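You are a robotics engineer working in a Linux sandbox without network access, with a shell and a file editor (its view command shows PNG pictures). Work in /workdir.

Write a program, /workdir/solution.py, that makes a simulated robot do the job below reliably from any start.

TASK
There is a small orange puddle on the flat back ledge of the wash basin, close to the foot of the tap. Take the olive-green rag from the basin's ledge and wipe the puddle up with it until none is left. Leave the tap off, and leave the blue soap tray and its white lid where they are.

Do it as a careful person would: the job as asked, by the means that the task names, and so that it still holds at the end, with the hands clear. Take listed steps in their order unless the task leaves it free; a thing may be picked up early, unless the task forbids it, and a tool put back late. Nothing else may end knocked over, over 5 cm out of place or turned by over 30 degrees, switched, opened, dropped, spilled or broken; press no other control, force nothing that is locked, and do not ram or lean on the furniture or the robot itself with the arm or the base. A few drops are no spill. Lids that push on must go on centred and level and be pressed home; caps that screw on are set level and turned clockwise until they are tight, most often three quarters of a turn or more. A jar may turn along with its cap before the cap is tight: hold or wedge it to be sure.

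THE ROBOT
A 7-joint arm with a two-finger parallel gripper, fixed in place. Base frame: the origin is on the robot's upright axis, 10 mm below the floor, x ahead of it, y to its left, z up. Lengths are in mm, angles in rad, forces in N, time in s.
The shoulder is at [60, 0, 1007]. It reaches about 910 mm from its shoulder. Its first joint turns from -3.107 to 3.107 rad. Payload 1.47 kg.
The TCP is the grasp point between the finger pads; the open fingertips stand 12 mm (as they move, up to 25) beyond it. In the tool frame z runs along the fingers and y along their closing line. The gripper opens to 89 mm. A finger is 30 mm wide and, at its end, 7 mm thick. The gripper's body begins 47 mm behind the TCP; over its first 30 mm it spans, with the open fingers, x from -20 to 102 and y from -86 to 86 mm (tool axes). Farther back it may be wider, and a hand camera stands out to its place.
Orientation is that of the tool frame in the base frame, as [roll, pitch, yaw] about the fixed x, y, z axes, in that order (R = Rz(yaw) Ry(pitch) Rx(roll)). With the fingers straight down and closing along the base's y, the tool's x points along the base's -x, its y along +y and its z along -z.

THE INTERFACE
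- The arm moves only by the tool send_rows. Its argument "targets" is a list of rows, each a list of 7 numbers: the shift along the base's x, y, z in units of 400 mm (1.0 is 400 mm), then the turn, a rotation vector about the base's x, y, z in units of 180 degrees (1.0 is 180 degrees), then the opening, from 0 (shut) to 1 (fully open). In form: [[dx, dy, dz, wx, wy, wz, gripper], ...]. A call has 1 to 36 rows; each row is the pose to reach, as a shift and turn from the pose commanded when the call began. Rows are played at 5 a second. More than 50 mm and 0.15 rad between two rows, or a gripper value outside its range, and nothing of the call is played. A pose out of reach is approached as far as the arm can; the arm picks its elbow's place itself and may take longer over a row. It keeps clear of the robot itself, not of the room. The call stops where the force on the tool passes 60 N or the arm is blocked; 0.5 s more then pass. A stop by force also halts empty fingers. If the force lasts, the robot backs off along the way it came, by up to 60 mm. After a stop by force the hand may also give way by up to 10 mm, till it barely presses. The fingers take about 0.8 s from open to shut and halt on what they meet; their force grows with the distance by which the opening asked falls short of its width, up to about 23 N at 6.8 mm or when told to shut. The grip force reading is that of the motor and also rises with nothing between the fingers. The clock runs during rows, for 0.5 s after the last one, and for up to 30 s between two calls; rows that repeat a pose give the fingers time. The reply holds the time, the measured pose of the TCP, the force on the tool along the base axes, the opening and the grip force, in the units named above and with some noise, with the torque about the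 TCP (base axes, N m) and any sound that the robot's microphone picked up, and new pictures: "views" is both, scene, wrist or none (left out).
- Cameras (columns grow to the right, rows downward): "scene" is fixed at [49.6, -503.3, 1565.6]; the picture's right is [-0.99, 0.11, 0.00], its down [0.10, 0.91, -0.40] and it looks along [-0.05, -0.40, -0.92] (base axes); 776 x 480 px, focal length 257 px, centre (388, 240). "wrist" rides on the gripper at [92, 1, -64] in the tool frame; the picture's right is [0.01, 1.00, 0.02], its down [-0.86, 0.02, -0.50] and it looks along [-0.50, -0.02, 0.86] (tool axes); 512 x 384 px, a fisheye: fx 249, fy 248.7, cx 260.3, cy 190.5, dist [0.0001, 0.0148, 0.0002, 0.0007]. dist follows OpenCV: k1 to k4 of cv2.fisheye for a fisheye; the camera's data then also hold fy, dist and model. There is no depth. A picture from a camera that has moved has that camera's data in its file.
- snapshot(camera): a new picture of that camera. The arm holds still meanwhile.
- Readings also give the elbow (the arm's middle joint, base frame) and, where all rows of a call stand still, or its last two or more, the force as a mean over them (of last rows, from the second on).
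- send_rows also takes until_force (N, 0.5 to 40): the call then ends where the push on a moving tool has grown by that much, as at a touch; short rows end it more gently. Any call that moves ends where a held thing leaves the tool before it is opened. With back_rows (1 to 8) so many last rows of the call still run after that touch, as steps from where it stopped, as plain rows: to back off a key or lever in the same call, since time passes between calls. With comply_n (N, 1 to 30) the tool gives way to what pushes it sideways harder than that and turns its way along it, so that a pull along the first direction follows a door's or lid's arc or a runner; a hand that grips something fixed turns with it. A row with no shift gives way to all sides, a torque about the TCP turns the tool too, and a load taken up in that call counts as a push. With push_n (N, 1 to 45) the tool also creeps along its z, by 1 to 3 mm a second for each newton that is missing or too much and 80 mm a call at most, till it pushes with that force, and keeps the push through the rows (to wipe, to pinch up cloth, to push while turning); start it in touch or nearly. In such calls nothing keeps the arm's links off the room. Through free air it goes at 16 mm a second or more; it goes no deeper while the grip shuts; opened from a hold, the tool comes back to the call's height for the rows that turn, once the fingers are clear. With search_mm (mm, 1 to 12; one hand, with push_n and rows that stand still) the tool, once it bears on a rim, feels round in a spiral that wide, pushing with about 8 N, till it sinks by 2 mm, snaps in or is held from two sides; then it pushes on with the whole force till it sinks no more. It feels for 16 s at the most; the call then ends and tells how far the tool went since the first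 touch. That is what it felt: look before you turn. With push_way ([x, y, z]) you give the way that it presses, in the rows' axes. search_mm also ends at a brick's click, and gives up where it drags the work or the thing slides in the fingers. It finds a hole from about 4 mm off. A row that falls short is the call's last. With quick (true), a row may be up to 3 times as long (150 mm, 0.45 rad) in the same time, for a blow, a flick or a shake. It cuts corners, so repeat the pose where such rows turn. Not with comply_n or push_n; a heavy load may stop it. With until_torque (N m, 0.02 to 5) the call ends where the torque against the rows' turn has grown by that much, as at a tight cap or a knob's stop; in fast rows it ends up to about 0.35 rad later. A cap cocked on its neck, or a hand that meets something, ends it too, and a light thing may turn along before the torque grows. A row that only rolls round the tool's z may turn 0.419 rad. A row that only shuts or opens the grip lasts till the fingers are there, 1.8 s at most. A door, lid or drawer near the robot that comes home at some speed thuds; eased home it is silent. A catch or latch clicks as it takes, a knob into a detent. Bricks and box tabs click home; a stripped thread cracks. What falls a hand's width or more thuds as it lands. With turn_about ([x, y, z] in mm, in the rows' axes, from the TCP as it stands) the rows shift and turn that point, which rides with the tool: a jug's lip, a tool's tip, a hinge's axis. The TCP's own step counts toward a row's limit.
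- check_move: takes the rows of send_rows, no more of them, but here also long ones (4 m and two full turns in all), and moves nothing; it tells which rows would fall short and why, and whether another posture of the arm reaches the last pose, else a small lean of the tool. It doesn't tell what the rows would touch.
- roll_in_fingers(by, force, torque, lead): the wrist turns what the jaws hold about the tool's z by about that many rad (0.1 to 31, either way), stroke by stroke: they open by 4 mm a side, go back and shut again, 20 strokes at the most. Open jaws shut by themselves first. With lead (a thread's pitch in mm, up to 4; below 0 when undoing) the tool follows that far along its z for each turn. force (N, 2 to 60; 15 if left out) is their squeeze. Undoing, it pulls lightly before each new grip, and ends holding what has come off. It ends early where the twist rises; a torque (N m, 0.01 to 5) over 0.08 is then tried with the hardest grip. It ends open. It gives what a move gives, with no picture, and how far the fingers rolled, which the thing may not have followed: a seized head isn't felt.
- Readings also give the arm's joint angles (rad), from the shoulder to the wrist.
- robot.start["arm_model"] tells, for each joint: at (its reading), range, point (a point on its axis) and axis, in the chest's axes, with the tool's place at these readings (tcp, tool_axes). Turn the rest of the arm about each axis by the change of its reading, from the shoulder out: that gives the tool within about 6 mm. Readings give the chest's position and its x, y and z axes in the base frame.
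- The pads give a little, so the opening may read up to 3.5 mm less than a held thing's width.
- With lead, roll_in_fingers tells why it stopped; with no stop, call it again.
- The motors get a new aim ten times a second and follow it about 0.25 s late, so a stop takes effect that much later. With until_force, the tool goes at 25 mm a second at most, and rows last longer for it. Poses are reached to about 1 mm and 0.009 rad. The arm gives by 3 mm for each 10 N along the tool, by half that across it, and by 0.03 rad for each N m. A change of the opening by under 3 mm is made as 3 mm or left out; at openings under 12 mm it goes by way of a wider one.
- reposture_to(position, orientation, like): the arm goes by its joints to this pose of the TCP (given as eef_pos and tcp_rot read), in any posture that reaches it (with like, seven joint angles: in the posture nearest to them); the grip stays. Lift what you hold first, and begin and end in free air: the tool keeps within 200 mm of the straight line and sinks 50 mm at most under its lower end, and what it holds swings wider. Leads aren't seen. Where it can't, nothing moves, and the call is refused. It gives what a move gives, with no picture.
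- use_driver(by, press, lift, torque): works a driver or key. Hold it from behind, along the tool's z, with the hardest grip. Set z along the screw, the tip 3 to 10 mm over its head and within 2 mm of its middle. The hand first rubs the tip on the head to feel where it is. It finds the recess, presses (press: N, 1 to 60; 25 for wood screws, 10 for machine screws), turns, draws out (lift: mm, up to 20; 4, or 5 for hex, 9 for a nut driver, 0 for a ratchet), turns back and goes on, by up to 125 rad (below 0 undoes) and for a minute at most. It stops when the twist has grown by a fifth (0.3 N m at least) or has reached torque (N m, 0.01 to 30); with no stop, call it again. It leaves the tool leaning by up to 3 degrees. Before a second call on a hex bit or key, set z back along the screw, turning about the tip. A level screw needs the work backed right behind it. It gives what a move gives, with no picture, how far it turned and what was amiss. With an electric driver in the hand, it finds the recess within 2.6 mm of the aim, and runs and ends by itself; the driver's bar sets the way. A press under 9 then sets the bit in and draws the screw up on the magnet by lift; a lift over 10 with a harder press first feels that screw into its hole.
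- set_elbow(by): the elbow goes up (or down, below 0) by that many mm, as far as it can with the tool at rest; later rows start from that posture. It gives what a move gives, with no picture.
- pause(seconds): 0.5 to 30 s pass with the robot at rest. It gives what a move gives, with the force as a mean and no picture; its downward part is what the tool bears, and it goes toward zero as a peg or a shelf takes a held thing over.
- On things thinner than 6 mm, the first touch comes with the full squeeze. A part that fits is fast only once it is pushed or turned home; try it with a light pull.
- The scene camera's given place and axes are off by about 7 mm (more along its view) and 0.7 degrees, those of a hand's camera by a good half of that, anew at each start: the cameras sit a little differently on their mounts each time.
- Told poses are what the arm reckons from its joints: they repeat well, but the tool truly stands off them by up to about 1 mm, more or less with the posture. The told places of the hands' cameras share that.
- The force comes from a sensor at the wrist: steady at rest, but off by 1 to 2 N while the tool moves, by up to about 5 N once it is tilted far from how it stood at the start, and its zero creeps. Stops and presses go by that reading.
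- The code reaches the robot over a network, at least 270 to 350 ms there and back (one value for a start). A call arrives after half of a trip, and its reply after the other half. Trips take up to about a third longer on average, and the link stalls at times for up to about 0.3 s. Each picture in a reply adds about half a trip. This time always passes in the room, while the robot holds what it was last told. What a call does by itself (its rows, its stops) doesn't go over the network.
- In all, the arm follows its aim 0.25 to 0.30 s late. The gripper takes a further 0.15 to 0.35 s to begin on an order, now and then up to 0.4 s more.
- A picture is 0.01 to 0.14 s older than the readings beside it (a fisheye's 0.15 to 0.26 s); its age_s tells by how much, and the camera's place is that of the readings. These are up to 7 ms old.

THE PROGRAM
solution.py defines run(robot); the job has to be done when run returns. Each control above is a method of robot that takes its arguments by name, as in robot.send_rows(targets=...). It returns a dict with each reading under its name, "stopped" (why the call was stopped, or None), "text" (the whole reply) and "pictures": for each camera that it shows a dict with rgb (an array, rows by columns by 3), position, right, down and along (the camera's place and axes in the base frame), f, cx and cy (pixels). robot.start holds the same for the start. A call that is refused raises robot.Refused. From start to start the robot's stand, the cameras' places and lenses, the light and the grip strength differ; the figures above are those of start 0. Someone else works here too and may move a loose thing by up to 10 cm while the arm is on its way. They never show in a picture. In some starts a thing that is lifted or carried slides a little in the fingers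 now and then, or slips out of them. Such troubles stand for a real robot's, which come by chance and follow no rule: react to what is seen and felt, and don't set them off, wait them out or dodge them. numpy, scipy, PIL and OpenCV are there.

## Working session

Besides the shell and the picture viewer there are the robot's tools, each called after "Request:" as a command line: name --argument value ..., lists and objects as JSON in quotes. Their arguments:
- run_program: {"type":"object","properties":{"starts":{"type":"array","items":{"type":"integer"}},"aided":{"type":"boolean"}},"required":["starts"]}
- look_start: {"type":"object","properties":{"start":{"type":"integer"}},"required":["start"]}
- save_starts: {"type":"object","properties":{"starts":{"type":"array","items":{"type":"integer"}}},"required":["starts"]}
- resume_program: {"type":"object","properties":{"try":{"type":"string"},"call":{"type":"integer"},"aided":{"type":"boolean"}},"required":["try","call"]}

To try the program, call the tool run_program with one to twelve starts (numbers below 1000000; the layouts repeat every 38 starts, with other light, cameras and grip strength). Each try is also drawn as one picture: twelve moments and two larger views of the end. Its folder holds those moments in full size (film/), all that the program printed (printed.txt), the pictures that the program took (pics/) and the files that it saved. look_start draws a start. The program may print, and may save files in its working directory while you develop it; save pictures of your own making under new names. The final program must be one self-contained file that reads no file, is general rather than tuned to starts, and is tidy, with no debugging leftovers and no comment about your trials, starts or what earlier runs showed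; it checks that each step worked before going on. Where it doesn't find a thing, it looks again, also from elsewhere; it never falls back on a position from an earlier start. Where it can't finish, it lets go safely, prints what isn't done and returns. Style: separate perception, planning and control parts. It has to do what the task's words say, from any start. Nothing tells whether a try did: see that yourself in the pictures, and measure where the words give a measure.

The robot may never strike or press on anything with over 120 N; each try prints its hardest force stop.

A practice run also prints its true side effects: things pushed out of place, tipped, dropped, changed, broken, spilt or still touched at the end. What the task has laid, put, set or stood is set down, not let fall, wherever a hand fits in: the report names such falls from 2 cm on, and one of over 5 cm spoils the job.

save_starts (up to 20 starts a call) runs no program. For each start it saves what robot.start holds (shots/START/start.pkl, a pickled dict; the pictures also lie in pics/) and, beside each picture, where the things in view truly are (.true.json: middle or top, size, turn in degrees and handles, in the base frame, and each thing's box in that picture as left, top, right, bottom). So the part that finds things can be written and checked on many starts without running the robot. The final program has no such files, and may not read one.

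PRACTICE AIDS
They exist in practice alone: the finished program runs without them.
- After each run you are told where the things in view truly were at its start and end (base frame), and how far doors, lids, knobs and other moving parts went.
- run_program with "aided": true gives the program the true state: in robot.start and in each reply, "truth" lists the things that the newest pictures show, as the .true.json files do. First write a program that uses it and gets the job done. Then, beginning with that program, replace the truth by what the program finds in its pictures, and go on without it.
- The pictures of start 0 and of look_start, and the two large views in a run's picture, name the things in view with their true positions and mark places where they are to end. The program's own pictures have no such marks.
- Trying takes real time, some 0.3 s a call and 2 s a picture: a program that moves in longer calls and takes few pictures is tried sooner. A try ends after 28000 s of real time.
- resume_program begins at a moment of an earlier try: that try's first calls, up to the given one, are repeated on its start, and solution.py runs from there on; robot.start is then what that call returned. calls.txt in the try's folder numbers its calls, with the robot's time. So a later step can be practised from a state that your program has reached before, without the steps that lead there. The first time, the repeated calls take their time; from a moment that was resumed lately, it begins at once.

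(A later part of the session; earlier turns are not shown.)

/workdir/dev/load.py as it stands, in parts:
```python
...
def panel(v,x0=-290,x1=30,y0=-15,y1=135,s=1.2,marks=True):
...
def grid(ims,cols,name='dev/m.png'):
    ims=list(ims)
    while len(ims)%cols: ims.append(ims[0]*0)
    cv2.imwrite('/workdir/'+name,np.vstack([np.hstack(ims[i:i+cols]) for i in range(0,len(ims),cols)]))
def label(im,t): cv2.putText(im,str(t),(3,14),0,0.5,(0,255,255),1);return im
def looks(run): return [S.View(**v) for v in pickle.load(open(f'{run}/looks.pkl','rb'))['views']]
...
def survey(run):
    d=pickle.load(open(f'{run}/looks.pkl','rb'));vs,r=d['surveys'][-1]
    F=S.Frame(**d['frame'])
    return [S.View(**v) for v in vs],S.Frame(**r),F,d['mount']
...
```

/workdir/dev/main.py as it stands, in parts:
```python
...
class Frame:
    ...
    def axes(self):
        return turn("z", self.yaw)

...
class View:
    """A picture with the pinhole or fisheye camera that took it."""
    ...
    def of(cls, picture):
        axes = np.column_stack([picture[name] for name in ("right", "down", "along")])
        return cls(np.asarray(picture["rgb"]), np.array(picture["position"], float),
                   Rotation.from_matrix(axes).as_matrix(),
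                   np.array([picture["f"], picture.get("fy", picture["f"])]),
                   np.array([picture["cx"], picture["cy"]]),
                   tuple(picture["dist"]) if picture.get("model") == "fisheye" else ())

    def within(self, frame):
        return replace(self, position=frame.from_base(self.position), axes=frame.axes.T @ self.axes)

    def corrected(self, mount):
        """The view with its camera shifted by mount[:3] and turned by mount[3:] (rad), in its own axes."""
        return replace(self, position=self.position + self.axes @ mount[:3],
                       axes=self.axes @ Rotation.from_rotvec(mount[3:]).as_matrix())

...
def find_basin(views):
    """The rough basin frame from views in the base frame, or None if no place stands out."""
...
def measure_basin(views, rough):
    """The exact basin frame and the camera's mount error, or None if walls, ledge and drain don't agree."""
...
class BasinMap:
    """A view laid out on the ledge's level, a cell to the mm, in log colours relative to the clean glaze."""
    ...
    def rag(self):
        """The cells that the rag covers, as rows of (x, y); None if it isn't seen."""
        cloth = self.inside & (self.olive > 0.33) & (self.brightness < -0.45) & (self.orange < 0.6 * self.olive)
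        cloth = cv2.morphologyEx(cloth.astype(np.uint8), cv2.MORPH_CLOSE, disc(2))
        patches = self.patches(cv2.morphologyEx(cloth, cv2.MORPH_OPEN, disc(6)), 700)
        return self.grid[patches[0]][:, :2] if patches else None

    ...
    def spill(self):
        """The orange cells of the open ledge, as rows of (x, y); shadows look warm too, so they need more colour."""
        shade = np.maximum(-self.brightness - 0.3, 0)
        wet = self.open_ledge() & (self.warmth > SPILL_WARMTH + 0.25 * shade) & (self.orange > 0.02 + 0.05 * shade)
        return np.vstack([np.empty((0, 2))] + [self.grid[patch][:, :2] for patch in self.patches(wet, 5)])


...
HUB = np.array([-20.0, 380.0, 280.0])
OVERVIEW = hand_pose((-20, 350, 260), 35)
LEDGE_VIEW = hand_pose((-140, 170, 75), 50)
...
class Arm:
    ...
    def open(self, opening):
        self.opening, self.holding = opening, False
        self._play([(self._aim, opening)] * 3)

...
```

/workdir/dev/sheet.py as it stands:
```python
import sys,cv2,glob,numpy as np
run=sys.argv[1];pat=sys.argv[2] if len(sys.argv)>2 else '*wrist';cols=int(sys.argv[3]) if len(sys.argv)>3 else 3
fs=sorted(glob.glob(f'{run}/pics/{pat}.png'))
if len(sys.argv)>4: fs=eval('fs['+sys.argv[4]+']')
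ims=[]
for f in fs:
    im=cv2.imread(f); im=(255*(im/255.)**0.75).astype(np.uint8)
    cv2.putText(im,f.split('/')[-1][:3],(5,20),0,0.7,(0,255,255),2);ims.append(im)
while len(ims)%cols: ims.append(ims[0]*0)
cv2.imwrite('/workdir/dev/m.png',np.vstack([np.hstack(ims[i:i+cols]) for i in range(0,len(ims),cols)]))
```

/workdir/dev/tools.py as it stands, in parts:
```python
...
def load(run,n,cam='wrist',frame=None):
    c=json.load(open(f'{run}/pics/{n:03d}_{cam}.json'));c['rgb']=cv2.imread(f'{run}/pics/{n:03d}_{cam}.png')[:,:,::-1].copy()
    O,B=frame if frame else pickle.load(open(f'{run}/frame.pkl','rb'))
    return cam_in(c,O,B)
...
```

```bash
cd /workdir && cat > solution.py <<'E'
import numpy as np
def run(robot):
    print('AFTER PINCH', robot.start['text'][:900])
    r = robot.send_rows(targets=[[0,0,z/400,0,0,0,0] for z in (12,24,35,46,46)])
    print('AFTER LIFT', r['text'][:900])
    print(np.subtract(r['eef_pos'], robot.start['eef_pos']))
E
grep -h -A1 'n14 P' runs/0{13,14,24}_*/log.txt | grep -v '^--' | cut -c1-80 | paste - - | awk '{print}' | head -40
```

```text
t56.4 n14 P tip [-183.6   62.1    1.7] F [0.2 0.4 8. ] w 8.5 7.6 elb [119. 486. 	t58.3 n5 - tip [-181.2   65.4   39.3] F [-0.2  0.1 -0.4] w 8.1 6.9 elb [129. 494
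t54.7 n14 P tip [-184.1   61.9    2.4] F [-0.2 -1.1  8.7] w 7.0 23.5 elb [-27. 5	t56.5 n5 - tip [-181.1   64.1   39.5] F [ 0.2 -0.2 -0.2] w 6.7 22.7 elb [ -7. 58
t54.7 n14 P tip [-183.5   62.6    3.2] F [ 1.  -0.4  8.2] w 7.3 18.2 elb [-12. 5	t56.6 n5 - tip [-182.2   65.9   39.7] F [0.4 0.5 0. ] w 6.6 17.8 elb [  3. 583. 
t48.5 n14 P tip [-183.3   62.3    1.1] F [ 0.5 -0.1  8.8] w 7.6 19.5 elb [150. 4	t50.3 n5 - tip [-180.8   64.    38.1] F [ 0.1 -0.6  0.3] w 7.2 18.3 elb [158. 46
t56.4 n14 P tip [-183.7   62.7    2.1] F [0.1 1.  8.8] w 8.8 3.0 elb [-16. 574. 	t58.3 n5 - tip [-180.3   66.1   38.9] F [-0.1  0.3  0. ] w 8.8 2.8 elb [  4. 576
t51.8 n14 P tip [-183.7   61.7    1.2] F [0.5 0.6 8.3] w 7.5 18.9 elb [-48. 573.	t53.7 n5 - tip [-181.2   65.2   39.9] F [ 0.3 -0.1  0.2] w 7.2 18.4 elb [-23. 57
t57.1 n14 P tip [-182.6   62.2   -0.2] F [-0.4 -0.6  7.2] w 9.0 4.5 elb [-11. 58	t59.0 n5 - tip [-180.4   64.6   39.2] F [ 0.3 -0.2 -0.4] w 8.6 4.2 elb [  4. 589
t52.7 n14 P tip [-182.8   61.8    1.7] F [0.1 1.1 9.1] w 7.2 23.4 elb [-111.  58	t54.6 n5 - tip [-181.3   65.2   40.3] F [-0.2  0.8 -0.2] w 7.2 22.6 elb [-93. 59
t59.4 n14 P tip [-182.6   61.4    1.7] F [ 0.2  1.5 10.8] w 8.1 11.3 elb [-10. 5	t61.3 n5 - tip [-181.7   64.9   39. ] F [-0.4  0.7  2.5] w 7.8 10.7 elb [  7. 58
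t51.6 n14 P tip [-184.6   62.1    2.3] F [-0.2 -0.3  8.1] w 7.6 19.7 elb [ -7. 5	t53.5 n5 - tip [-181.7   65.7   38.2] F [ 0.3 -0.   0.2] w 7.2 19.5 elb [ 11. 57
t58.8 n14 P tip [-182.7   61.8   -0.5] F [-0.4  0.1  7.7] w 8.4 2.8 elb [162. 43	t60.7 n5 - tip [-180.4   64.9   39.4] F [-0.6  0.6  0.1] w 6.0 25.3 elb [167. 44
t168.3 n14 P tip [-145.6   62.    -0.3] F [-1.5  1.9  9.1] w 11.1 28.1 elb [127.	t170.2 n5 - tip [-141.    62.7   39. ] F [-0.6  0.6  0. ] w 10.5 27.7 elb [135. 
t55.0 n14 P tip [-184.1   62.2    3.1] F [0.4 2.1 9.9] w 8.8 5.8 elb [-62. 590. 	t56.8 n5 - tip [-182.6   65.4   40.1] F [0.2 1.5 1.7] w 8.3 5.3 elb [-42. 596. 3
t51.2 n14 P tip [-183.2   62.     0.4] F [ 1.1 -0.8  8.7] w 7.2 23.1 elb [122. 4	t53.1 n5 - tip [-181.6   65.3   38.3] F [ 1.  -0.3  0.5] w 6.8 22.6 elb [132. 48
t59.1 n14 P tip [-184.2   62.6    0.6] F [-0.9 -0.1  8.3] w 8.8 5.8 elb [123. 45	t61.1 n5 - tip [-181.5   65.1   39.3] F [-0.4  0.  -0.3] w 8.5 4.8 elb [133. 469
t60.1 n14 P tip [-183.7   63.     1.8] F [-0.2 -1.1  8.4] w 9.0 3.8 elb [149. 46	t62.1 n5 - tip [-182.2   64.4   38.1] F [-0.6 -0.7  0.5] w 8.3 3.1 elb [157. 473
t51.1 n14 P tip [-183.7   62.2    0.9] F [ 0.3 -0.4  8.4] w 7.2 21.1 elb [ -1. 5	t53.0 n5 - tip [-182.4   64.1   39.8] F [-0.  -0.1 -0.1] w 6.8 20.4 elb [ 16. 57
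t53.8 n14 P tip [-182.6   63.2    1.2] F [-0.1  0.2  9. ] w 8.8 6.4 elb [ -6. 58	t55.6 n5 - tip [-179.4   66.2   39.1] F [-0.7 -0.1  1.1] w 8.8 5.6 elb [ 11. 583
t58.1 n14 P tip [-184.2   63.3    1.8] F [0.1 0.4 8. ] w 8.4 10.0 elb [110. 489.	t60.0 n5 - tip [-181.4   64.8   38.4] F [ 0.2 -0.3  0. ] w 8.0 8.8 elb [118. 497
t55.0 n14 P tip [-184.2   61.7    1. ] F [ 0.9 -0.3  8.1] w 8.4 5.6 elb [137. 47	t56.9 n5 - tip [-181.    65.    38.3] F [ 1.1 -0.  -0.2] w 8.4 5.2 elb [146. 479
t159.2 n14 P tip [-142.7   61.9   -1. ] F [3.8 1.6 8.8] w 12.8 17.3 elb [125. 48	t161.0 n5 - tip [-144.9   66.    38. ] F [1.1 0.1 0.1] w 12.0 15.9 elb [134. 496
t62.4 n14 P tip [-183.5   62.5    1.5] F [-0.6 -0.5  7.5] w 9.0 3.2 elb [-23. 59	t64.3 n5 - tip [-180.    65.3   39.3] F [-0.1  0.1 -0.8] w 6.1 25.0 elb [-10. 59
t56.1 n14 P tip [-182.7   62.    -0.7] F [-0.7  0.2  8.1] w 9.0 3.1 elb [133. 48	t58.0 n5 - tip [-180.1   65.1   38.3] F [ 0.3  0.1 -0.2] w 8.6 2.6 elb [140. 489
t50.0 n14 P tip [-183.5   62.4   -0.2] F [0.5 0.  8.3] w 8.4 20.9 elb [133. 462.	t51.8 n5 - tip [-182.5   65.6   38.4] F [-0.2  0.1 -0.1] w 7.3 18.1 elb [143. 47
t56.2 n14 P tip [-181.9   61.6    1. ] F [-0.6 -0.6  7.3] w 8.4 6.1 elb [121. 49	t58.0 n5 - tip [-180.2   64.4   38.8] F [ 0.  -0.1 -0.2] w 8.4 5.3 elb [130. 497
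t51.5 n14 P tip [-183.7   63.1    1.7] F [-0.7  0.7  9.4] w 7.2 24.5 elb [166. 4	t53.4 n5 - tip [-180.7   65.5   38.3] F [0.1 0.9 0.4] w 6.8 23.6 elb [172. 460. 
```

Request:
resume_program --try "023_start27" --call 23

```text
start 27: the program ran to its end; ended at 56 s after 1 calls; force stops 0; side effects: basin rag is still touched; basin rag was laid on the spill, not wiped over it; picture: runs/025_start27/film.png
truly, at the start (base frame, mm): wiping rag middle [225.0, -776.0, 843.0], its own corners [[313.0, -754.0, 857.0], [210.0, -860.0, 860.0], [207.0, -856.0, 853.0], [311.0, -755.0, 859.0]], 48% lying open; basin tap middle [356.0, -636.0, 946.0], turned to 0.0 degrees (shut 0.0, open 90.0); soap case lid middle [399.0, -563.0, 852.0], turned 173.0 degrees
truly, at the end (base frame, mm): wiping rag middle [227.0, -769.0, 868.0], its own corners [[288.0, -733.0, 881.0], [209.0, -839.0, 855.0], [206.0, -834.0, 850.0], [285.0, -734.0, 886.0]], 29% lying open; basin tap middle [356.0, -636.0, 946.0], turned to 0.0 degrees (shut 0.0, open 90.0); soap case lid middle [399.0, -563.0, 852.0], turned 173.0 degrees; soap case middle [478.0, -461.0, 848.0], turned -124.0 degrees
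truly, parts that move: basin tap turns from 0 (shut) to 90 (open) degrees: 0 at the start, 0 to 0 on the way, 0 at the end
AFTER PINCH time_s: 54.4
eef_pos: [215.2, -753.6, 867.8]
tcp_rot: [3.126, -0.922, -0.749]
wrist_force: [-1.1, 0.2, 8.3]
mean force: [-0.84, 0.34, 8.12]
moment: [-0.13, -0.06, -0.01]
gripper_width: 9.0
finger_force: 3.9
joint angles: [-1.187, 0.867, -0.403, 1.368, 1.59, 0.728, -1.782]
elbow: [136.0, -244.1, 1160.0]
joints allow a turn about the tool's z of: [4.712, -1.222]
chest position: [-0.1, 0.2, 1007.0]
chest axes: [[1.0, 0.0, 0.0001], [0.0, 1.0, -0.0002], [-0.0001, 0.0002, 1.0]]
AFTER LIFT time_s: 56.3
eef_pos: [215.1, -751.5, 905.4]
tcp_rot: [3.138, -0.909, -0.756]
wrist_force: [-0.3, 0.4, -0.4]
moment: [-0.06, -0.04, -0.02]
gripper_width: 8.6
finger_force: 4.0
joint angles: [-1.168, 0.805, -0.435, 1.379, 1.508, 0.752, -1.688]
elbow: [135.2, -233.0, 1176.1]
joints allow a turn about the tool's z of: [4.712, -1.396]
chest position: [-0.0, 0.0, 1007.0]
chest axes: [[1.0, 0.0, 0.0], [0.0, 1.0, 0.0], [0.0, 0.0, 1.0]]
[-0.1  2.1 37.6]
```

```bash
cd /workdir && cat runs/023_start29/pics/005_wrist.json | head -30; awk '{printf "%s:%s:%s ", $1,$2,substr($4,1,3)}' runs/023_start37/calls.txt; echo;  awk '{printf "%s:%s:%s ", $1,$2,substr($4,1,3)}' runs/023_start34/calls.txt; python3 dev/sheet.py runs/023_start37 '*wrist' 4
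cat dev/main.py > solution.py; cat >> solution.py <<'E'

def run(robot):
    print(robot.start['text'][:700])
    p=np.array(robot.start['eef_pos']); rot=robot.start['tcp_rot']; q=robot.start['joint angles']
    like=[-1.384, -0.555, -0.246, 2.342, 0.408, 0.974, -1.054]
    A=Rotation.from_euler('xyz',rot).as_matrix()
    F=A@LEDGE_VIEW.axes.T
    goal=p+F@(OVERVIEW.position-HUB); grot=Rotation.from_matrix(F@OVERVIEW.axes).as_euler('xyz').tolist()
    for name,kw in [('overview like',dict(position=goal.tolist(),orientation=grot,like=like)),
                    ('same like',dict(position=p.tolist(),orientation=rot,like=like)),
                    ('overview',dict(position=goal.tolist(),orientation=grot)),
                    ('overview like again',dict(position=goal.tolist(),orientation=grot,like=like))]:
        try:
            r=robot.reposture_to(**kw); print(name,'ok',r['joint angles'],r['elbow'],r['stopped'])
        except robot.Refused as e: print(name,'refused',e)
E
```

```text
{"position": [123.9, -435.6, 1202.9], "right": [-0.6286, -0.7777, -0.0054], "down": [-0.7737, 0.6261, -0.0964], "along": [0.0784, -0.0564, -0.9953], "f": 243.2, "cx": 253.1, "cy": 190.6, "fy": 242.9, "dist": [-0.0448, 0.0088, 0.0005, 0.0002], "model": "fisheye", "age_s": 0.199}1:6.1:sen 2:11.8:sen 3:12.2:sna 4:18.8:sen 5:19.2:sna 6:21.6:sen 7:22.0:sna 8:24.3:sen 9:24.8:sna 10:26.9:sen 11:27.2:sna 12:29.1:sen 13:29.5:sna 14:32.9:sen 15:34.9:sen 16:36.3:sen 17:36.6:sna 18:38.7:sen 19:40.6:sen 20:42.3:sen 21:42.7:sna 22:45.6:sen 23:55.7:sen 24:57.6:sen 25:59.2:sen 26:59.6:sna 27:63.4:sen 28:65.8:sen 29:69.9:sen 30:72.4:sen 31:74.8:sen 32:78.9:sen 33:81.4:sen 34:83.6:sen 35:87.9:sen 36:91.0:sen 37:91.4:sna 38:93.5:sen 39:96.0:sen 40:99.2:sen 41:101.1:sen 42:101.4:sna 43:103.5:sen 44:106.0:sen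 45:109.1:sen 46:111.1:sen 47:111.5:sna 48:113.7:sen 49:116.3:sen 50:119.4:sen 51:121.3:sen 52:121.7:sna 53:123.9:sen 54:126.4:sen 55:129.5:sen 56:131.4:sen 57:131.8:sna 58:133.9:sen 59:136.4:sen 60:139.6:sen 61:141.5:sen 62:141.9:sna 63:144.1:sen 64:146.7:sen 65:149.7:sen 66:151.6:sen 67:152.0:sna 68:154.1:sen 69:156.7:sen 70:159.8:sen 71:161.7:sen 72:162.1:sna 73:164.2:sen 74:166.7:sen 75:169.8:sen 76:171.8:sen 77:172.1:sna 78:174.3:sen 79:176.8:sen 80:180.0:sen 81:181.9:sen 82:184.3:sen 83:188.0:sen 84:189.9:sen 85:192.1:sen 86:193.6:sen 87:194.0:sna 
1:6.1:sen 2:14.0:sen 3:15.2:set 4:15.6:sna 5:22.2:sen 6:22.5:sna 7:25.0:sen 8:25.3:sna 9:27.6:sen 10:27.9:sna 11:30.0:sen 12:30.3:sna 13:32.2:sen 14:32.6:sna 15:35.1:sen 16:35.4:sna 17:38.8:sen 18:39.2:sna 19:41.3:sen 20:41.6:sna 21:46.0:sen 22:48.1:sen 23:49.5:sen 24:49.8:sna 25:51.9:sen 26:53.8:sen 27:55.6:sen 28:55.9:sna 29:58.8:sen 30:68.9:sen 31:70.8:sen 32:72.5:sen 33:72.9:sna 34:77.0:sen 35:79.3:sen 36:83.4:sen 37:85.9:sen 38:88.1:sen 39:92.2:sen 40:94.9:sen 41:97.1:sen 42:101.5:sen 43:104.4:sen 44:104.7:sna 45:108.8:sen 46:111.2:sen 47:118.1:sen 48:120.8:sen 49:123.0:sen 50:130.2:sen 51:132.7:sen 52:135.1:sen 53:139.2:sen 54:142.1:sen 55:142.5:sna 56:144.4:sen 57:146.8:sen 58:150.2:sen 59:152.2:sen 60:154.1:sen 61:155.6:sen 62:155.9:sna 
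```

Request:
resume_program --try "023_start29" --call 68

```text
start 29: the program ran to its end; ended at 161 s after 4 calls; force stops 0; side effects: basin rag is still touched; picture: runs/026_start29/film.png
truly, at the start (base frame, mm): wiping rag middle [205.0, -749.0, 852.0], its own corners [[292.0, -725.0, 867.0], [191.0, -832.0, 869.0], [188.0, -829.0, 863.0], [290.0, -726.0, 868.0]], 48% lying open
truly, at the end (base frame, mm): wiping rag middle [102.0, -430.0, 1088.0], its own corners [[88.0, -416.0, 1074.0], [88.0, -446.0, 1049.0], [97.0, -443.0, 1057.0], [105.0, -426.0, 1076.0]], 10% lying open; basin tap middle [333.0, -606.0, 955.0], turned to 0.0 degrees (shut 0.0, open 90.0); soap case lid middle [367.0, -537.0, 862.0], turned 173.0 degrees; soap case middle [447.0, -426.0, 858.0], turned -131.0 degrees
truly, parts that move: basin tap turns from 0 (shut) to 90 (open) degrees: 0 at the start, 0 to 0 on the way, 0 at the end
time_s: 157.9
eef_pos: [72.6, -400.7, 1129.5]
tcp_rot: [-3.138, -0.873, -0.72]
wrist_force: [-0.2, -0.4, -0.1]
moment: [0.06, 0.0, 0.17]
gripper_width: 12.1
finger_force: 24.8
joint angles: [-1.611, -0.613, -0.23, 2.388, 0.747, 1.042, -1.398]
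elbow: [53.1, 126.8, 1276.2]
joints allow a turn about the tool's z of: [4.712, 0.0]
chest position: [-0.1, -0.1, 1006.9]
chest axes: [[1.0, 0.0, 0.0], [0.0, 1.0, 0.0], [0.0, 0.0, 1.0]]
overview like refused it found no way there; nothing moved
same like refused it found no way there; nothing moved
overview ok [-1.585, -0.485, -0.112, 2.267, 0.52, 1.051, -1.164] [55.0, 90.9, 1289.8] None
overview like again ok [-1.333, -0.513, -0.307, 2.279, 0.391, 0.998, -1.066] [21.1, 94.1, 1287.0] None
```

View /workdir/dev/m.png

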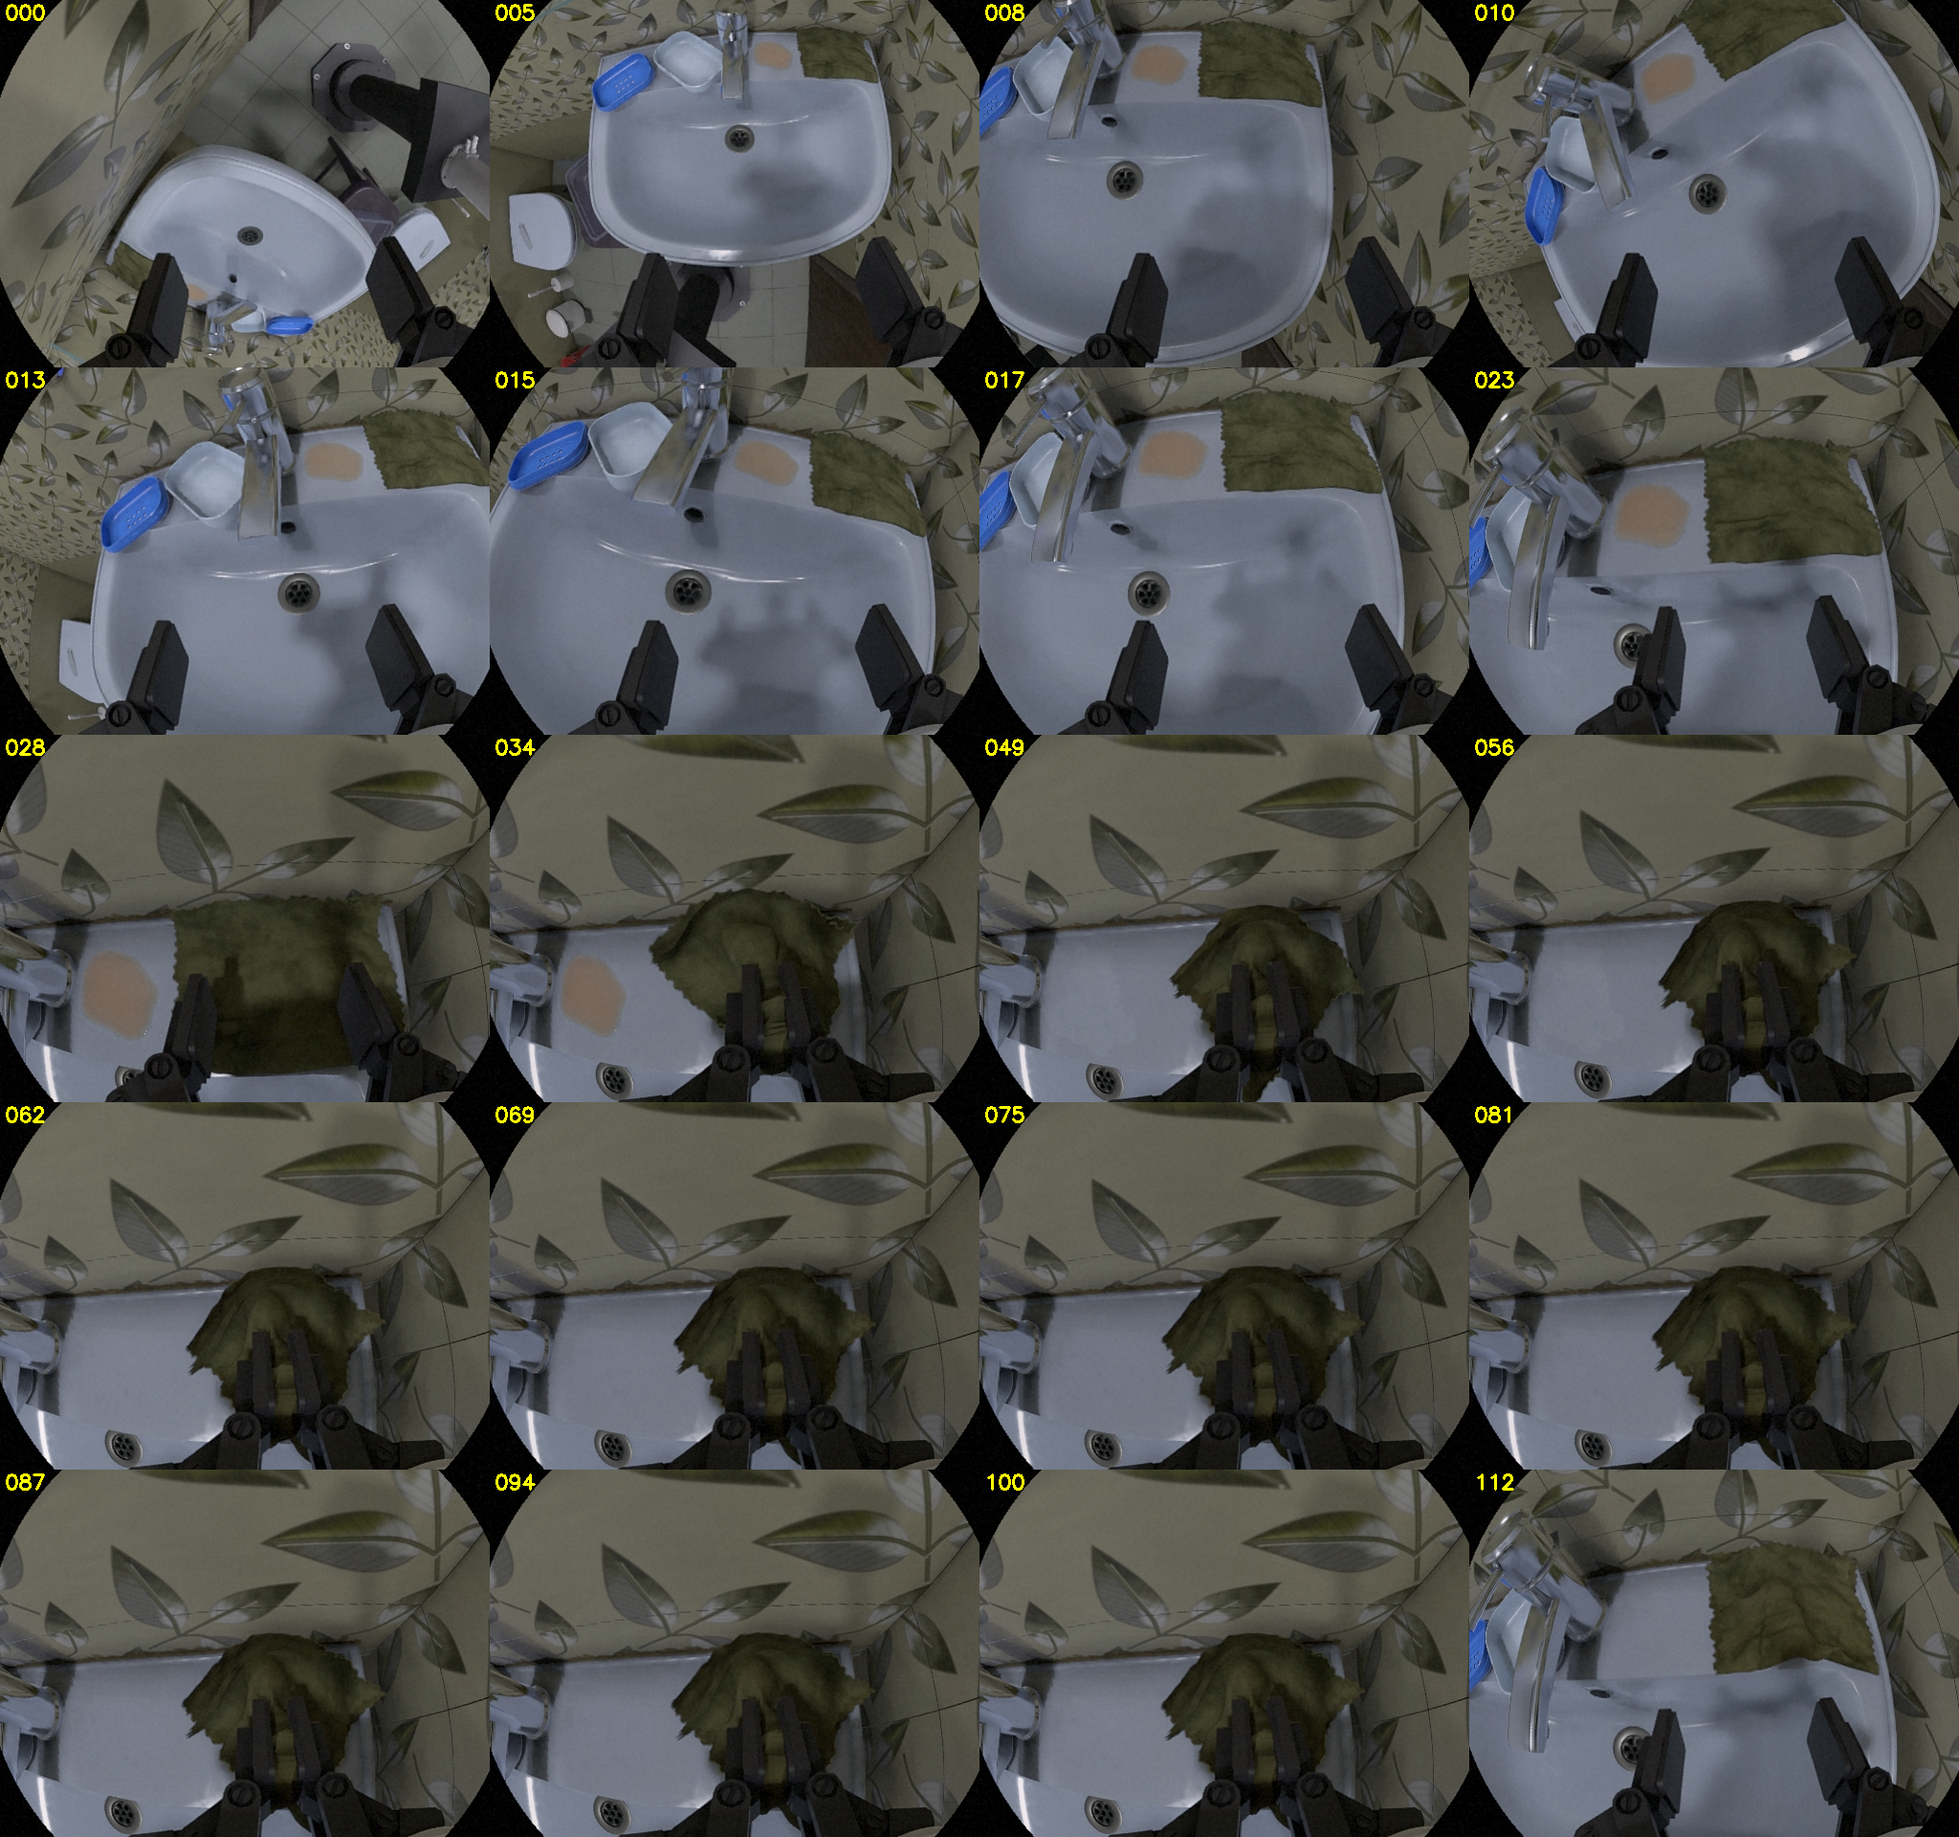

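```bash
cd /workdir; cat dev/load.py; cat dev/df.py; ls runs/023_start37
```

```text
from tools import *
import importlib.util
spec=importlib.util.spec_from_file_location('main','/workdir/dev/main.py');S=importlib.util.module_from_spec(spec);sys.modules['main']=S;spec.loader.exec_module(S)
def panel(v,x0=-290,x1=30,y0=-15,y1=135,s=1.2,marks=True):
    m=S.BasinMap(v)
    im=v.sample(S.level_grid(np.arange(x1,x0,-1/s),np.arange(y0,y1,1/s),0.))[:,:,::-1]
    im=(255*np.clip(im/np.percentile(im,93)*.8,0,1)**.8).astype(np.uint8).copy()
    def outline(cells,col):
        k=np.zeros(im.shape[:2],np.uint8)
        c=np.round((cells-[x1,y0])*[-s,s]).astype(int);ok=(c>=0).all(1)&(c[:,0]<k.shape[1])&(c[:,1]<k.shape[0]);k[c[ok,1],c[ok,0]]=1
        k=cv2.dilate(k,S.disc(int(s+1)))
        cv2.drawContours(im,cv2.findContours(k,cv2.RETR_LIST,cv2.CHAIN_APPROX_NONE)[0],-1,col,1)
    if marks:
        r=m.rag()
        if r is not None: outline(r,(0,255,0))
        outline(m.spill(),(0,0,255))
    return im
def grid(ims,cols,name='dev/m.png'):
    ims=list(ims)
    while len(ims)%cols: ims.append(ims[0]*0)
    cv2.imwrite('/workdir/'+name,np.vstack([np.hstack(ims[i:i+cols]) for i in range(0,len(ims),cols)]))
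def label(im,t): cv2.putText(im,str(t),(3,14),0,0.5,(0,255,255),1);return im
def looks(run): return [S.View(**v) for v in pickle.load(open(f'{run}/looks.pkl','rb'))['views']]
def ragtruth(s):
    th=json.load(open(f'/workdir/shots/{s}/pics/000_wrist.true.json'))['things']+json.load(open(f'/workdir/shots/{s}/pics/000_scene.true.json'))['things']
    return st(s)[1][0]
def survey(run):
    d=pickle.load(open(f'{run}/looks.pkl','rb'));vs,r=d['surveys'][-1]
    F=S.Frame(**d['frame'])
    return [S.View(**v) for v in vs],S.Frame(**r),F,d['mount']
def zoom(v,x0=-150,x1=-10,y0=-5,y1=120,s=2.5,z=0.):
    im=v.sample(S.level_grid(np.arange(x1,x0,-1/s),np.arange(y0,y1,1/s),z))
    l=np.log(cv2.GaussianBlur(im,(0,0),s*.7)+4);ok=l[...,2]>np.percentile(l[...,2],90)-.15
    l-=np.median(l[ok],0)
    a=np.clip(200+l[...,::-1]*500,0,255).astype(np.uint8)
    w=cv2.applyColorMap(np.clip((l[...,0]-l[...,2]+.02)/.14*255,0,255).astype(np.uint8),cv2.COLORMAP_TURBO)
    return np.vstack([a,w]).copy()
def trueframe(s):
    d,(O,B)=st(s%38);return S.Frame(O+B@[193,-50,-5],np.degrees(np.arctan2(B[1,0],B[0,0]))+.8)
def startviews(s): return [S.View.of(p) for p in pickle.load(open(f'/workdir/shots/{s}/start.pkl','rb'))['pictures'].values()]
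from load import *
runs=sorted(glob.glob(f'runs/{sys.argv[1]}_*'),key=lambda r:int(r.split('start')[1]))
i,j=(int(sys.argv[2]),int(sys.argv[3])) if len(sys.argv)>2 else (0,-1)
ims=[];s=1.25
for r in runs:
    L=looks(r);g=S.level_grid(np.arange(15,-150,-1/s),np.arange(-8,135,1/s),0.)
    a,b=[np.log(cv2.GaussianBlur(L[k].sample(g),(0,0),s)+4) for k in(i,j)]
    d=b-a;d-=np.median(d[b[...,2]>np.percentile(b[...,2],50)],0)
    e=b-np.median(b[b[...,2]>np.percentile(b[...,2],90)-.15],0)
    ims.append(label(np.vstack([np.clip(200+e[...,::-1]*450,0,255),np.clip(128+d[...,::-1]*450,0,255)]).astype(np.uint8).copy(),r.split('start')[1]))
grid(ims,6 if len(ims)>8 else 4)
calls.txt
film
film.png
pics
printed.txt
solution.py
```

```bash
cd /workdir && cp dev/main.py solution.py && cat > dev/rb.py <<'E'
"""rebuild looks.pkl from the pictures of a run without the debug wrapper"""
from load import *
from multiprocessing import Pool
from PIL import Image
def view(f):
    d=json.load(open(f[:-4]+'.json'));d['rgb']=np.array(Image.open(f).convert('RGB'));return S.View.of(d)
def one(r):
    V=[view(f) for f in sorted(glob.glob(r+'/pics/*_wrist.png'))][1:]
    for k in range(5):
        rough=S.find_basin(V[k:k+1])
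        if rough is None: continue
        for n in (6,9):
            m=S.measure_basin(V[k:k+n],rough)
            if m: break
        if m: break
    F,mount=m
    L=[v.corrected(mount).within(F) for v in V[k+n:]]
    pickle.dump(dict(surveys=[([v.__dict__ for v in V[k:k+n]],rough.__dict__)],views=[v.__dict__ for v in L],frame=F.__dict__,mount=mount),open(r+'/looks.pkl','wb'))
    out=f'{r} k{k} n{n} '
    for v in L:
        s=S.BasinMap(v).spill(); out+=f'{len(s)}' + (f'{s.min(0).astype(int).tolist()}{s.max(0).astype(int).tolist()} ' if 0<len(s)<1500 else ' ')
    return out
if __name__=='__main__':
    cv2.setNumThreads(1)
    runs=sorted(glob.glob(f'runs/{sys.argv[1]}_*'),key=lambda r:int(r.split('start')[1]))
    with Pool(4) as p:
        for o in p.map(one,runs): print(o)
E
time python3 dev/rb.py 023
```

```text
runs/023_start26 k0 n6 3623 3592 3630 0 0 0 
runs/023_start27 k0 n6 3654 3610 3633 0 0 0 
runs/023_start28 k0 n6 3653 3652 3653 0 0 0 
runs/023_start29 k0 n6 3636 3642 3603 0 0 0 0 89[-252, 58][-225, 76] 
runs/023_start30 k0 n6 3702 3685 3668 0 0 0 
runs/023_start31 k0 n6 3861 3704 3810 0 0 0 
runs/023_start32 k0 n6 3676 3662 5312 0 0 0 0 0 0 0 
runs/023_start33 k0 n6 3622 3617 3532 0 0 0 
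runs/023_start34 k0 n9 3613 3611 3552 0 0 0 
runs/023_start35 k0 n6 3715 3725 3674 0 0 0 0 0 
runs/023_start36 k0 n6 3704 3667 3680 0 0 0 
runs/023_start37 k0 n6 3705 3691 3679 7[-163, 105][-159, 108] 20[-165, 105][-158, 109] 25[-164, 104][-153, 109] 10[-163, 105][-159, 108] 20[-163, 105][-154, 109] 20[-163, 105][-154, 109] 19[-166, 104][-159, 109] 13[-165, 105][-160, 109] 15[-165, 104][-158, 109] 0 
real	0m41.920s
user	1m18.167s
sys	0m1.131s
```

```bash
cd /workdir && cat > dev/t.py <<'E'
from load import *
ims=[]
for s,i in [(37,3),(37,5),(29,7),(32,2),(32,3),(31,2)]:
    L=looks(f'runs/023_start{s}'); ims.append(label(panel(L[i],s=2.2),f'{s}:{i}'))
grid(ims,2)
E
python3 dev/t.py
```

```text
(no output)
```

View /workdir/dev/m.png

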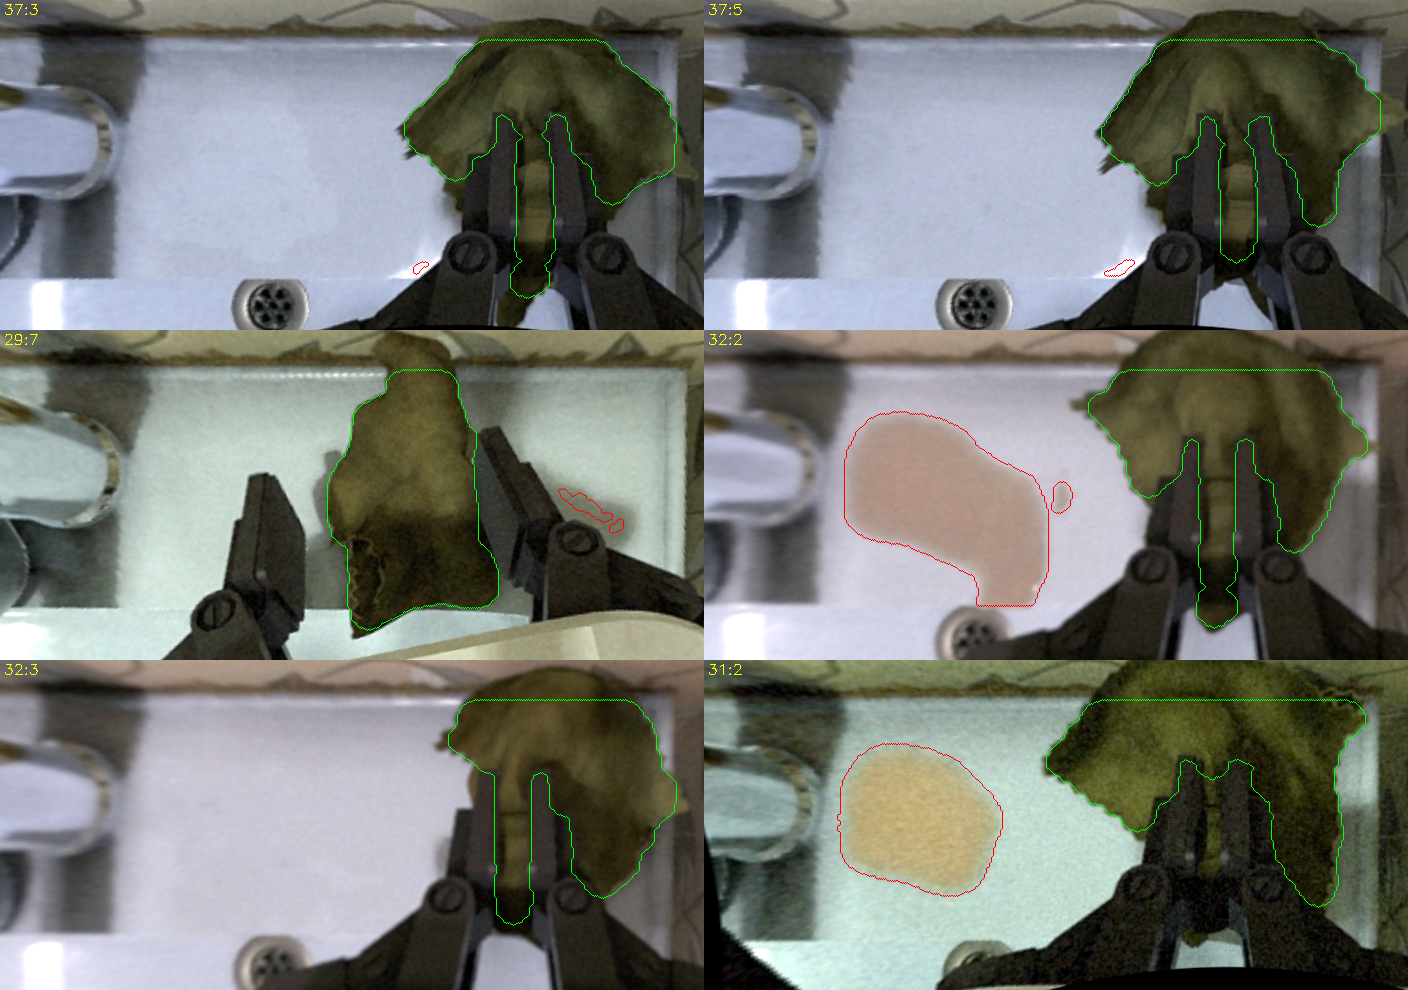

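```bash
cd /workdir && cat > dev/t.py <<'E'
from load import *
np.set_printoptions(precision=2,suppress=True,linewidth=200)
true={26:(6,-20),27:(-9,-5),28:(-15,-11),30:(3,7),31:(-4,6),32:(1,12),33:(-3,12),34:(11,-28),36:(-3,13),37:(-7,6)}
for s,d in true.items():
    r=f'runs/023_start{s}';L=looks(r);F=survey(r)[2]
    print(s,'seen',S.BasinMap(L[-1]).rag().mean(0)-S.BasinMap(L[0]).rag().mean(0),'true',(np.r_[d,0]@F.axes)[:2])
rows=[]
for r in sorted(glob.glob('runs/01[34]_*')+glob.glob('runs/02[134]_*')):
    try: L=looks(r)
    except Exception: continue
    for i,v in enumerate(L):
        m=S.BasinMap(v);sp=m.spill()
        if not len(sp): continue
        k=(sp-m.grid[0,0,:2]).astype(int);b=m.brightness[k[:,1],k[:,0]]
        rows.append((len(sp),b.max(),b.min(),r[5:],i))
big=np.array([r[1] for r in rows if r[0]>1500]);print('big: max brightness',np.percentile(big,[0,50,90,100]),len(big))
for r in rows:
    if r[0]<=1500: print(r[0],round(float(r[1]),2),round(float(r[2]),2),r[3],r[4])
ims=[]
for s in (29,32,35,34,26):
    L=looks(f'runs/023_start{s}'); ims+=[label(panel(L[i],s=1.2,marks=False),f'{s}:{i}') for i in (3,4,5)]
grid(ims,3)
E
python3 dev/t.py
```

```text
26 seen [-23.64  -0.57] true [-19.26   8.06]
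27 seen [-16.12  -2.26] true [-9.83  3.07]
28 seen [-28.23  -2.86] true [-18.21   3.77]
30 seen [ 4.44 -3.23] true [7.33 2.08]
31 seen [-4.1  -3.93] true [0.92 7.15]
32 seen [ 0.48 -3.71] true [8.36 8.67]
33 seen [ 0.02 -2.1 ] true [ 5.49 11.09]
34 seen [-33.26   3.47] true [-28.43   9.85]
36 seen [ 1.42 -0.7 ] true [ 7.53 11.01]
37 seen [-1.69  0.68] true [-0.36  9.21]
big: max brightness [-0.15 -0.05  0.05  0.21] 119
89 -0.53 -0.7 023_start29 7
7 0.4 0.34 023_start37 3
20 0.51 0.37 023_start37 4
25 0.52 0.36 023_start37 5
10 0.46 0.38 023_start37 6
20 0.5 0.37 023_start37 7
20 0.51 0.36 023_start37 8
19 0.48 0.34 023_start37 9
13 0.46 0.35 023_start37 10
15 0.5 0.36 023_start37 11
```

View /workdir/dev/m.png

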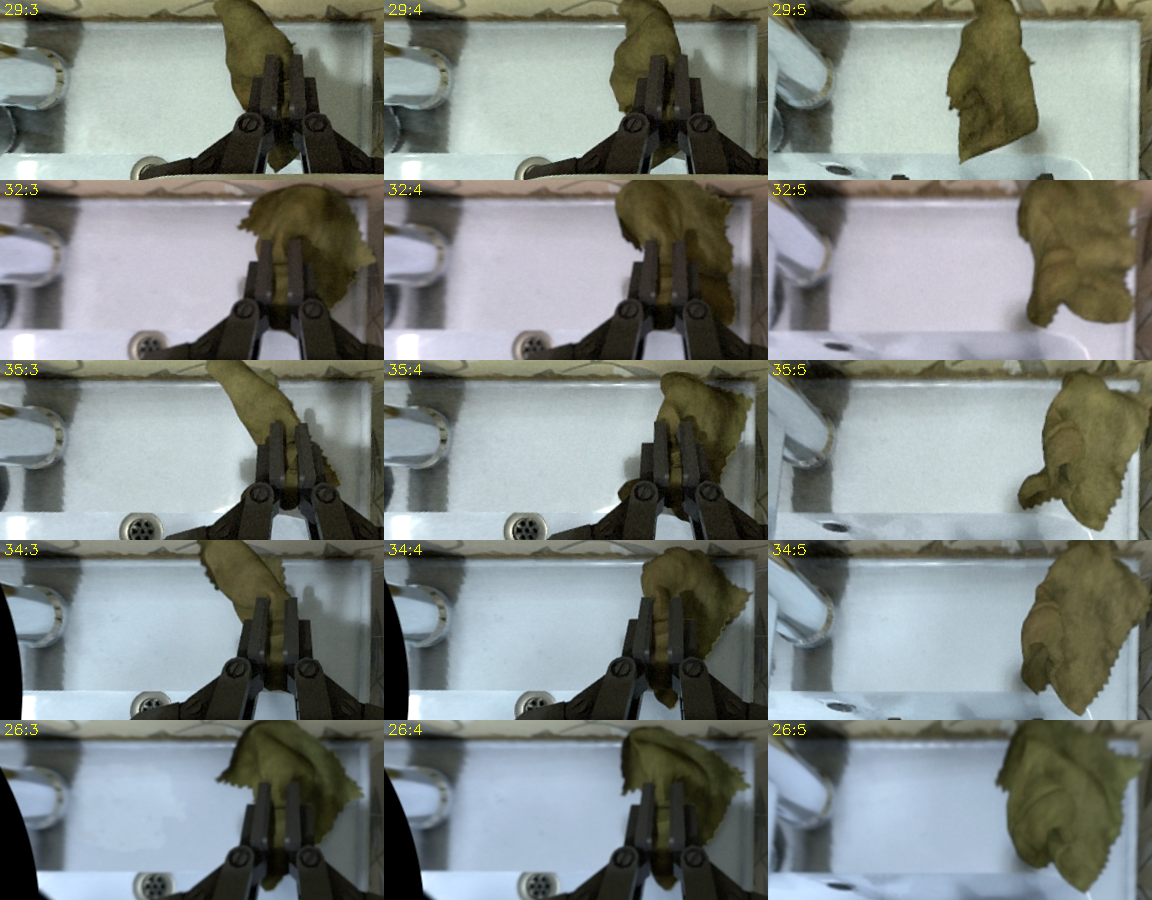

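```bash
cd /workdir && cat > dev/t.py <<'E'
from load import *
np.set_printoptions(precision=1,suppress=True,linewidth=200)
X=[]
for r in sorted(glob.glob('runs/01[34]_*')+glob.glob('runs/02[34]_*')):
    L=looks(r)
    aside=[abs(v.position[0]+205)<6 and v.position[2]<175 for v in L]
    i=next(i for i in range(3,len(L)-1) if aside[i] and not aside[i+1])
    held=S.BasinMap(L[i]).rag();end=S.BasinMap(L[i+1]).rag();home=S.BasinMap(L[0]).rag().mean(0)
    if held is None: print(r,'none');continue
    X.append((held.mean(0)[0]+205,end.mean(0)[0]-home[0],end.mean(0)[1]-home[1],len(held)))
X=np.array(sorted(X));print(X)
p=np.polyfit(X[:,0],X[:,1],1);print(p.tolist(),X[:,1].std(),(X[:,1]-np.polyval(p,X[:,0])).std(),np.abs(X[:,1]-np.polyval(p,X[:,0])).max())
e=X[:,1]-12-X[:,0];print('simple rule',e.mean(),e.std(),np.abs(e).max())
E
python3 dev/t.py
```

```text
Traceback (most recent call last):
  File "/workdir/dev/t.py", line 7, in <module>
    i=next(i for i in range(3,len(L)-1) if aside[i] and not aside[i+1])
StopIteration
```

```bash
cd /workdir && sed -i 's/aside=\[.*/aside=[abs(v.position[0]+205)<9 for v in L]/' dev/t.py && python3 dev/t.py
```

```text
[[ -34.   -38.7    4.6 3455. ]
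 [ -22.9  -10.    -6.8 5175. ]
 [ -22.3  -18.3   -2.7 4256. ]
 [ -20.9  -37.4   -4.5 6885. ]
 [ -19.5  -33.3    3.5 4552. ]
 [ -14.1   -6.6   -1.3 4942. ]
 [ -12.7   -0.9   -0.7 5158. ]
 [ -11.9    0.8   -1.3 4946. ]
 [ -10.6   -4.1   -3.9 5599. ]
 [ -10.5  -23.4  -13.  5300. ]
 [  -9.9    2.7    1.4 5559. ]
 [  -9.7   -0.8   -2.8 5592. ]
 [  -9.7  -16.1   -2.3 4786. ]
 [  -9.6   -1.7    0.7 6722. ]
 [  -7.8    7.6   -6.2 4364. ]
 [  -7.8    1.4   -0.7 5115. ]
 [  -6.8   -4.    -5.3 4711. ]
 [  -4.4    0.    -2.1 4896. ]
 [  -2.5   -4.2   -5.4 3884. ]
 [  -1.8  -14.1    1.9 1837. ]
 [  -1.5    4.4   -3.2 1868. ]
 [   0.6    7.5   -4.9 4916. ]
 [   0.7   -3.7   -2.7 5341. ]
 [   2.     1.5   -4.6 3877. ]
 [   6.1  -28.2   -2.9 3523. ]
 [   7.    10.9   -7.  4443. ]
 [   7.4  -19.1   -4.  3321. ]
 [   8.6  -13.1    0.2 3021. ]
 [  14.2    5.7   -3.  2585. ]
 [  15.7    3.9   -5.6 2765. ]
 [  16.7   38.3   -0.6 1854. ]
 [  16.7    9.3   -3.4 2947. ]
 [  16.8   22.1   -2.  2410. ]
 [  21.    38.6    1.9 2199. ]
 [  23.8   39.1    0.8 2776. ]
 [  24.     2.    -3.3 3638. ]]
[0.8959565045701358, -0.5462102169994871] 18.317614106003933 13.178767068661625 33.1700303023
simple rule -12.345757522020472 13.26131753347433 46.3537321151976
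```

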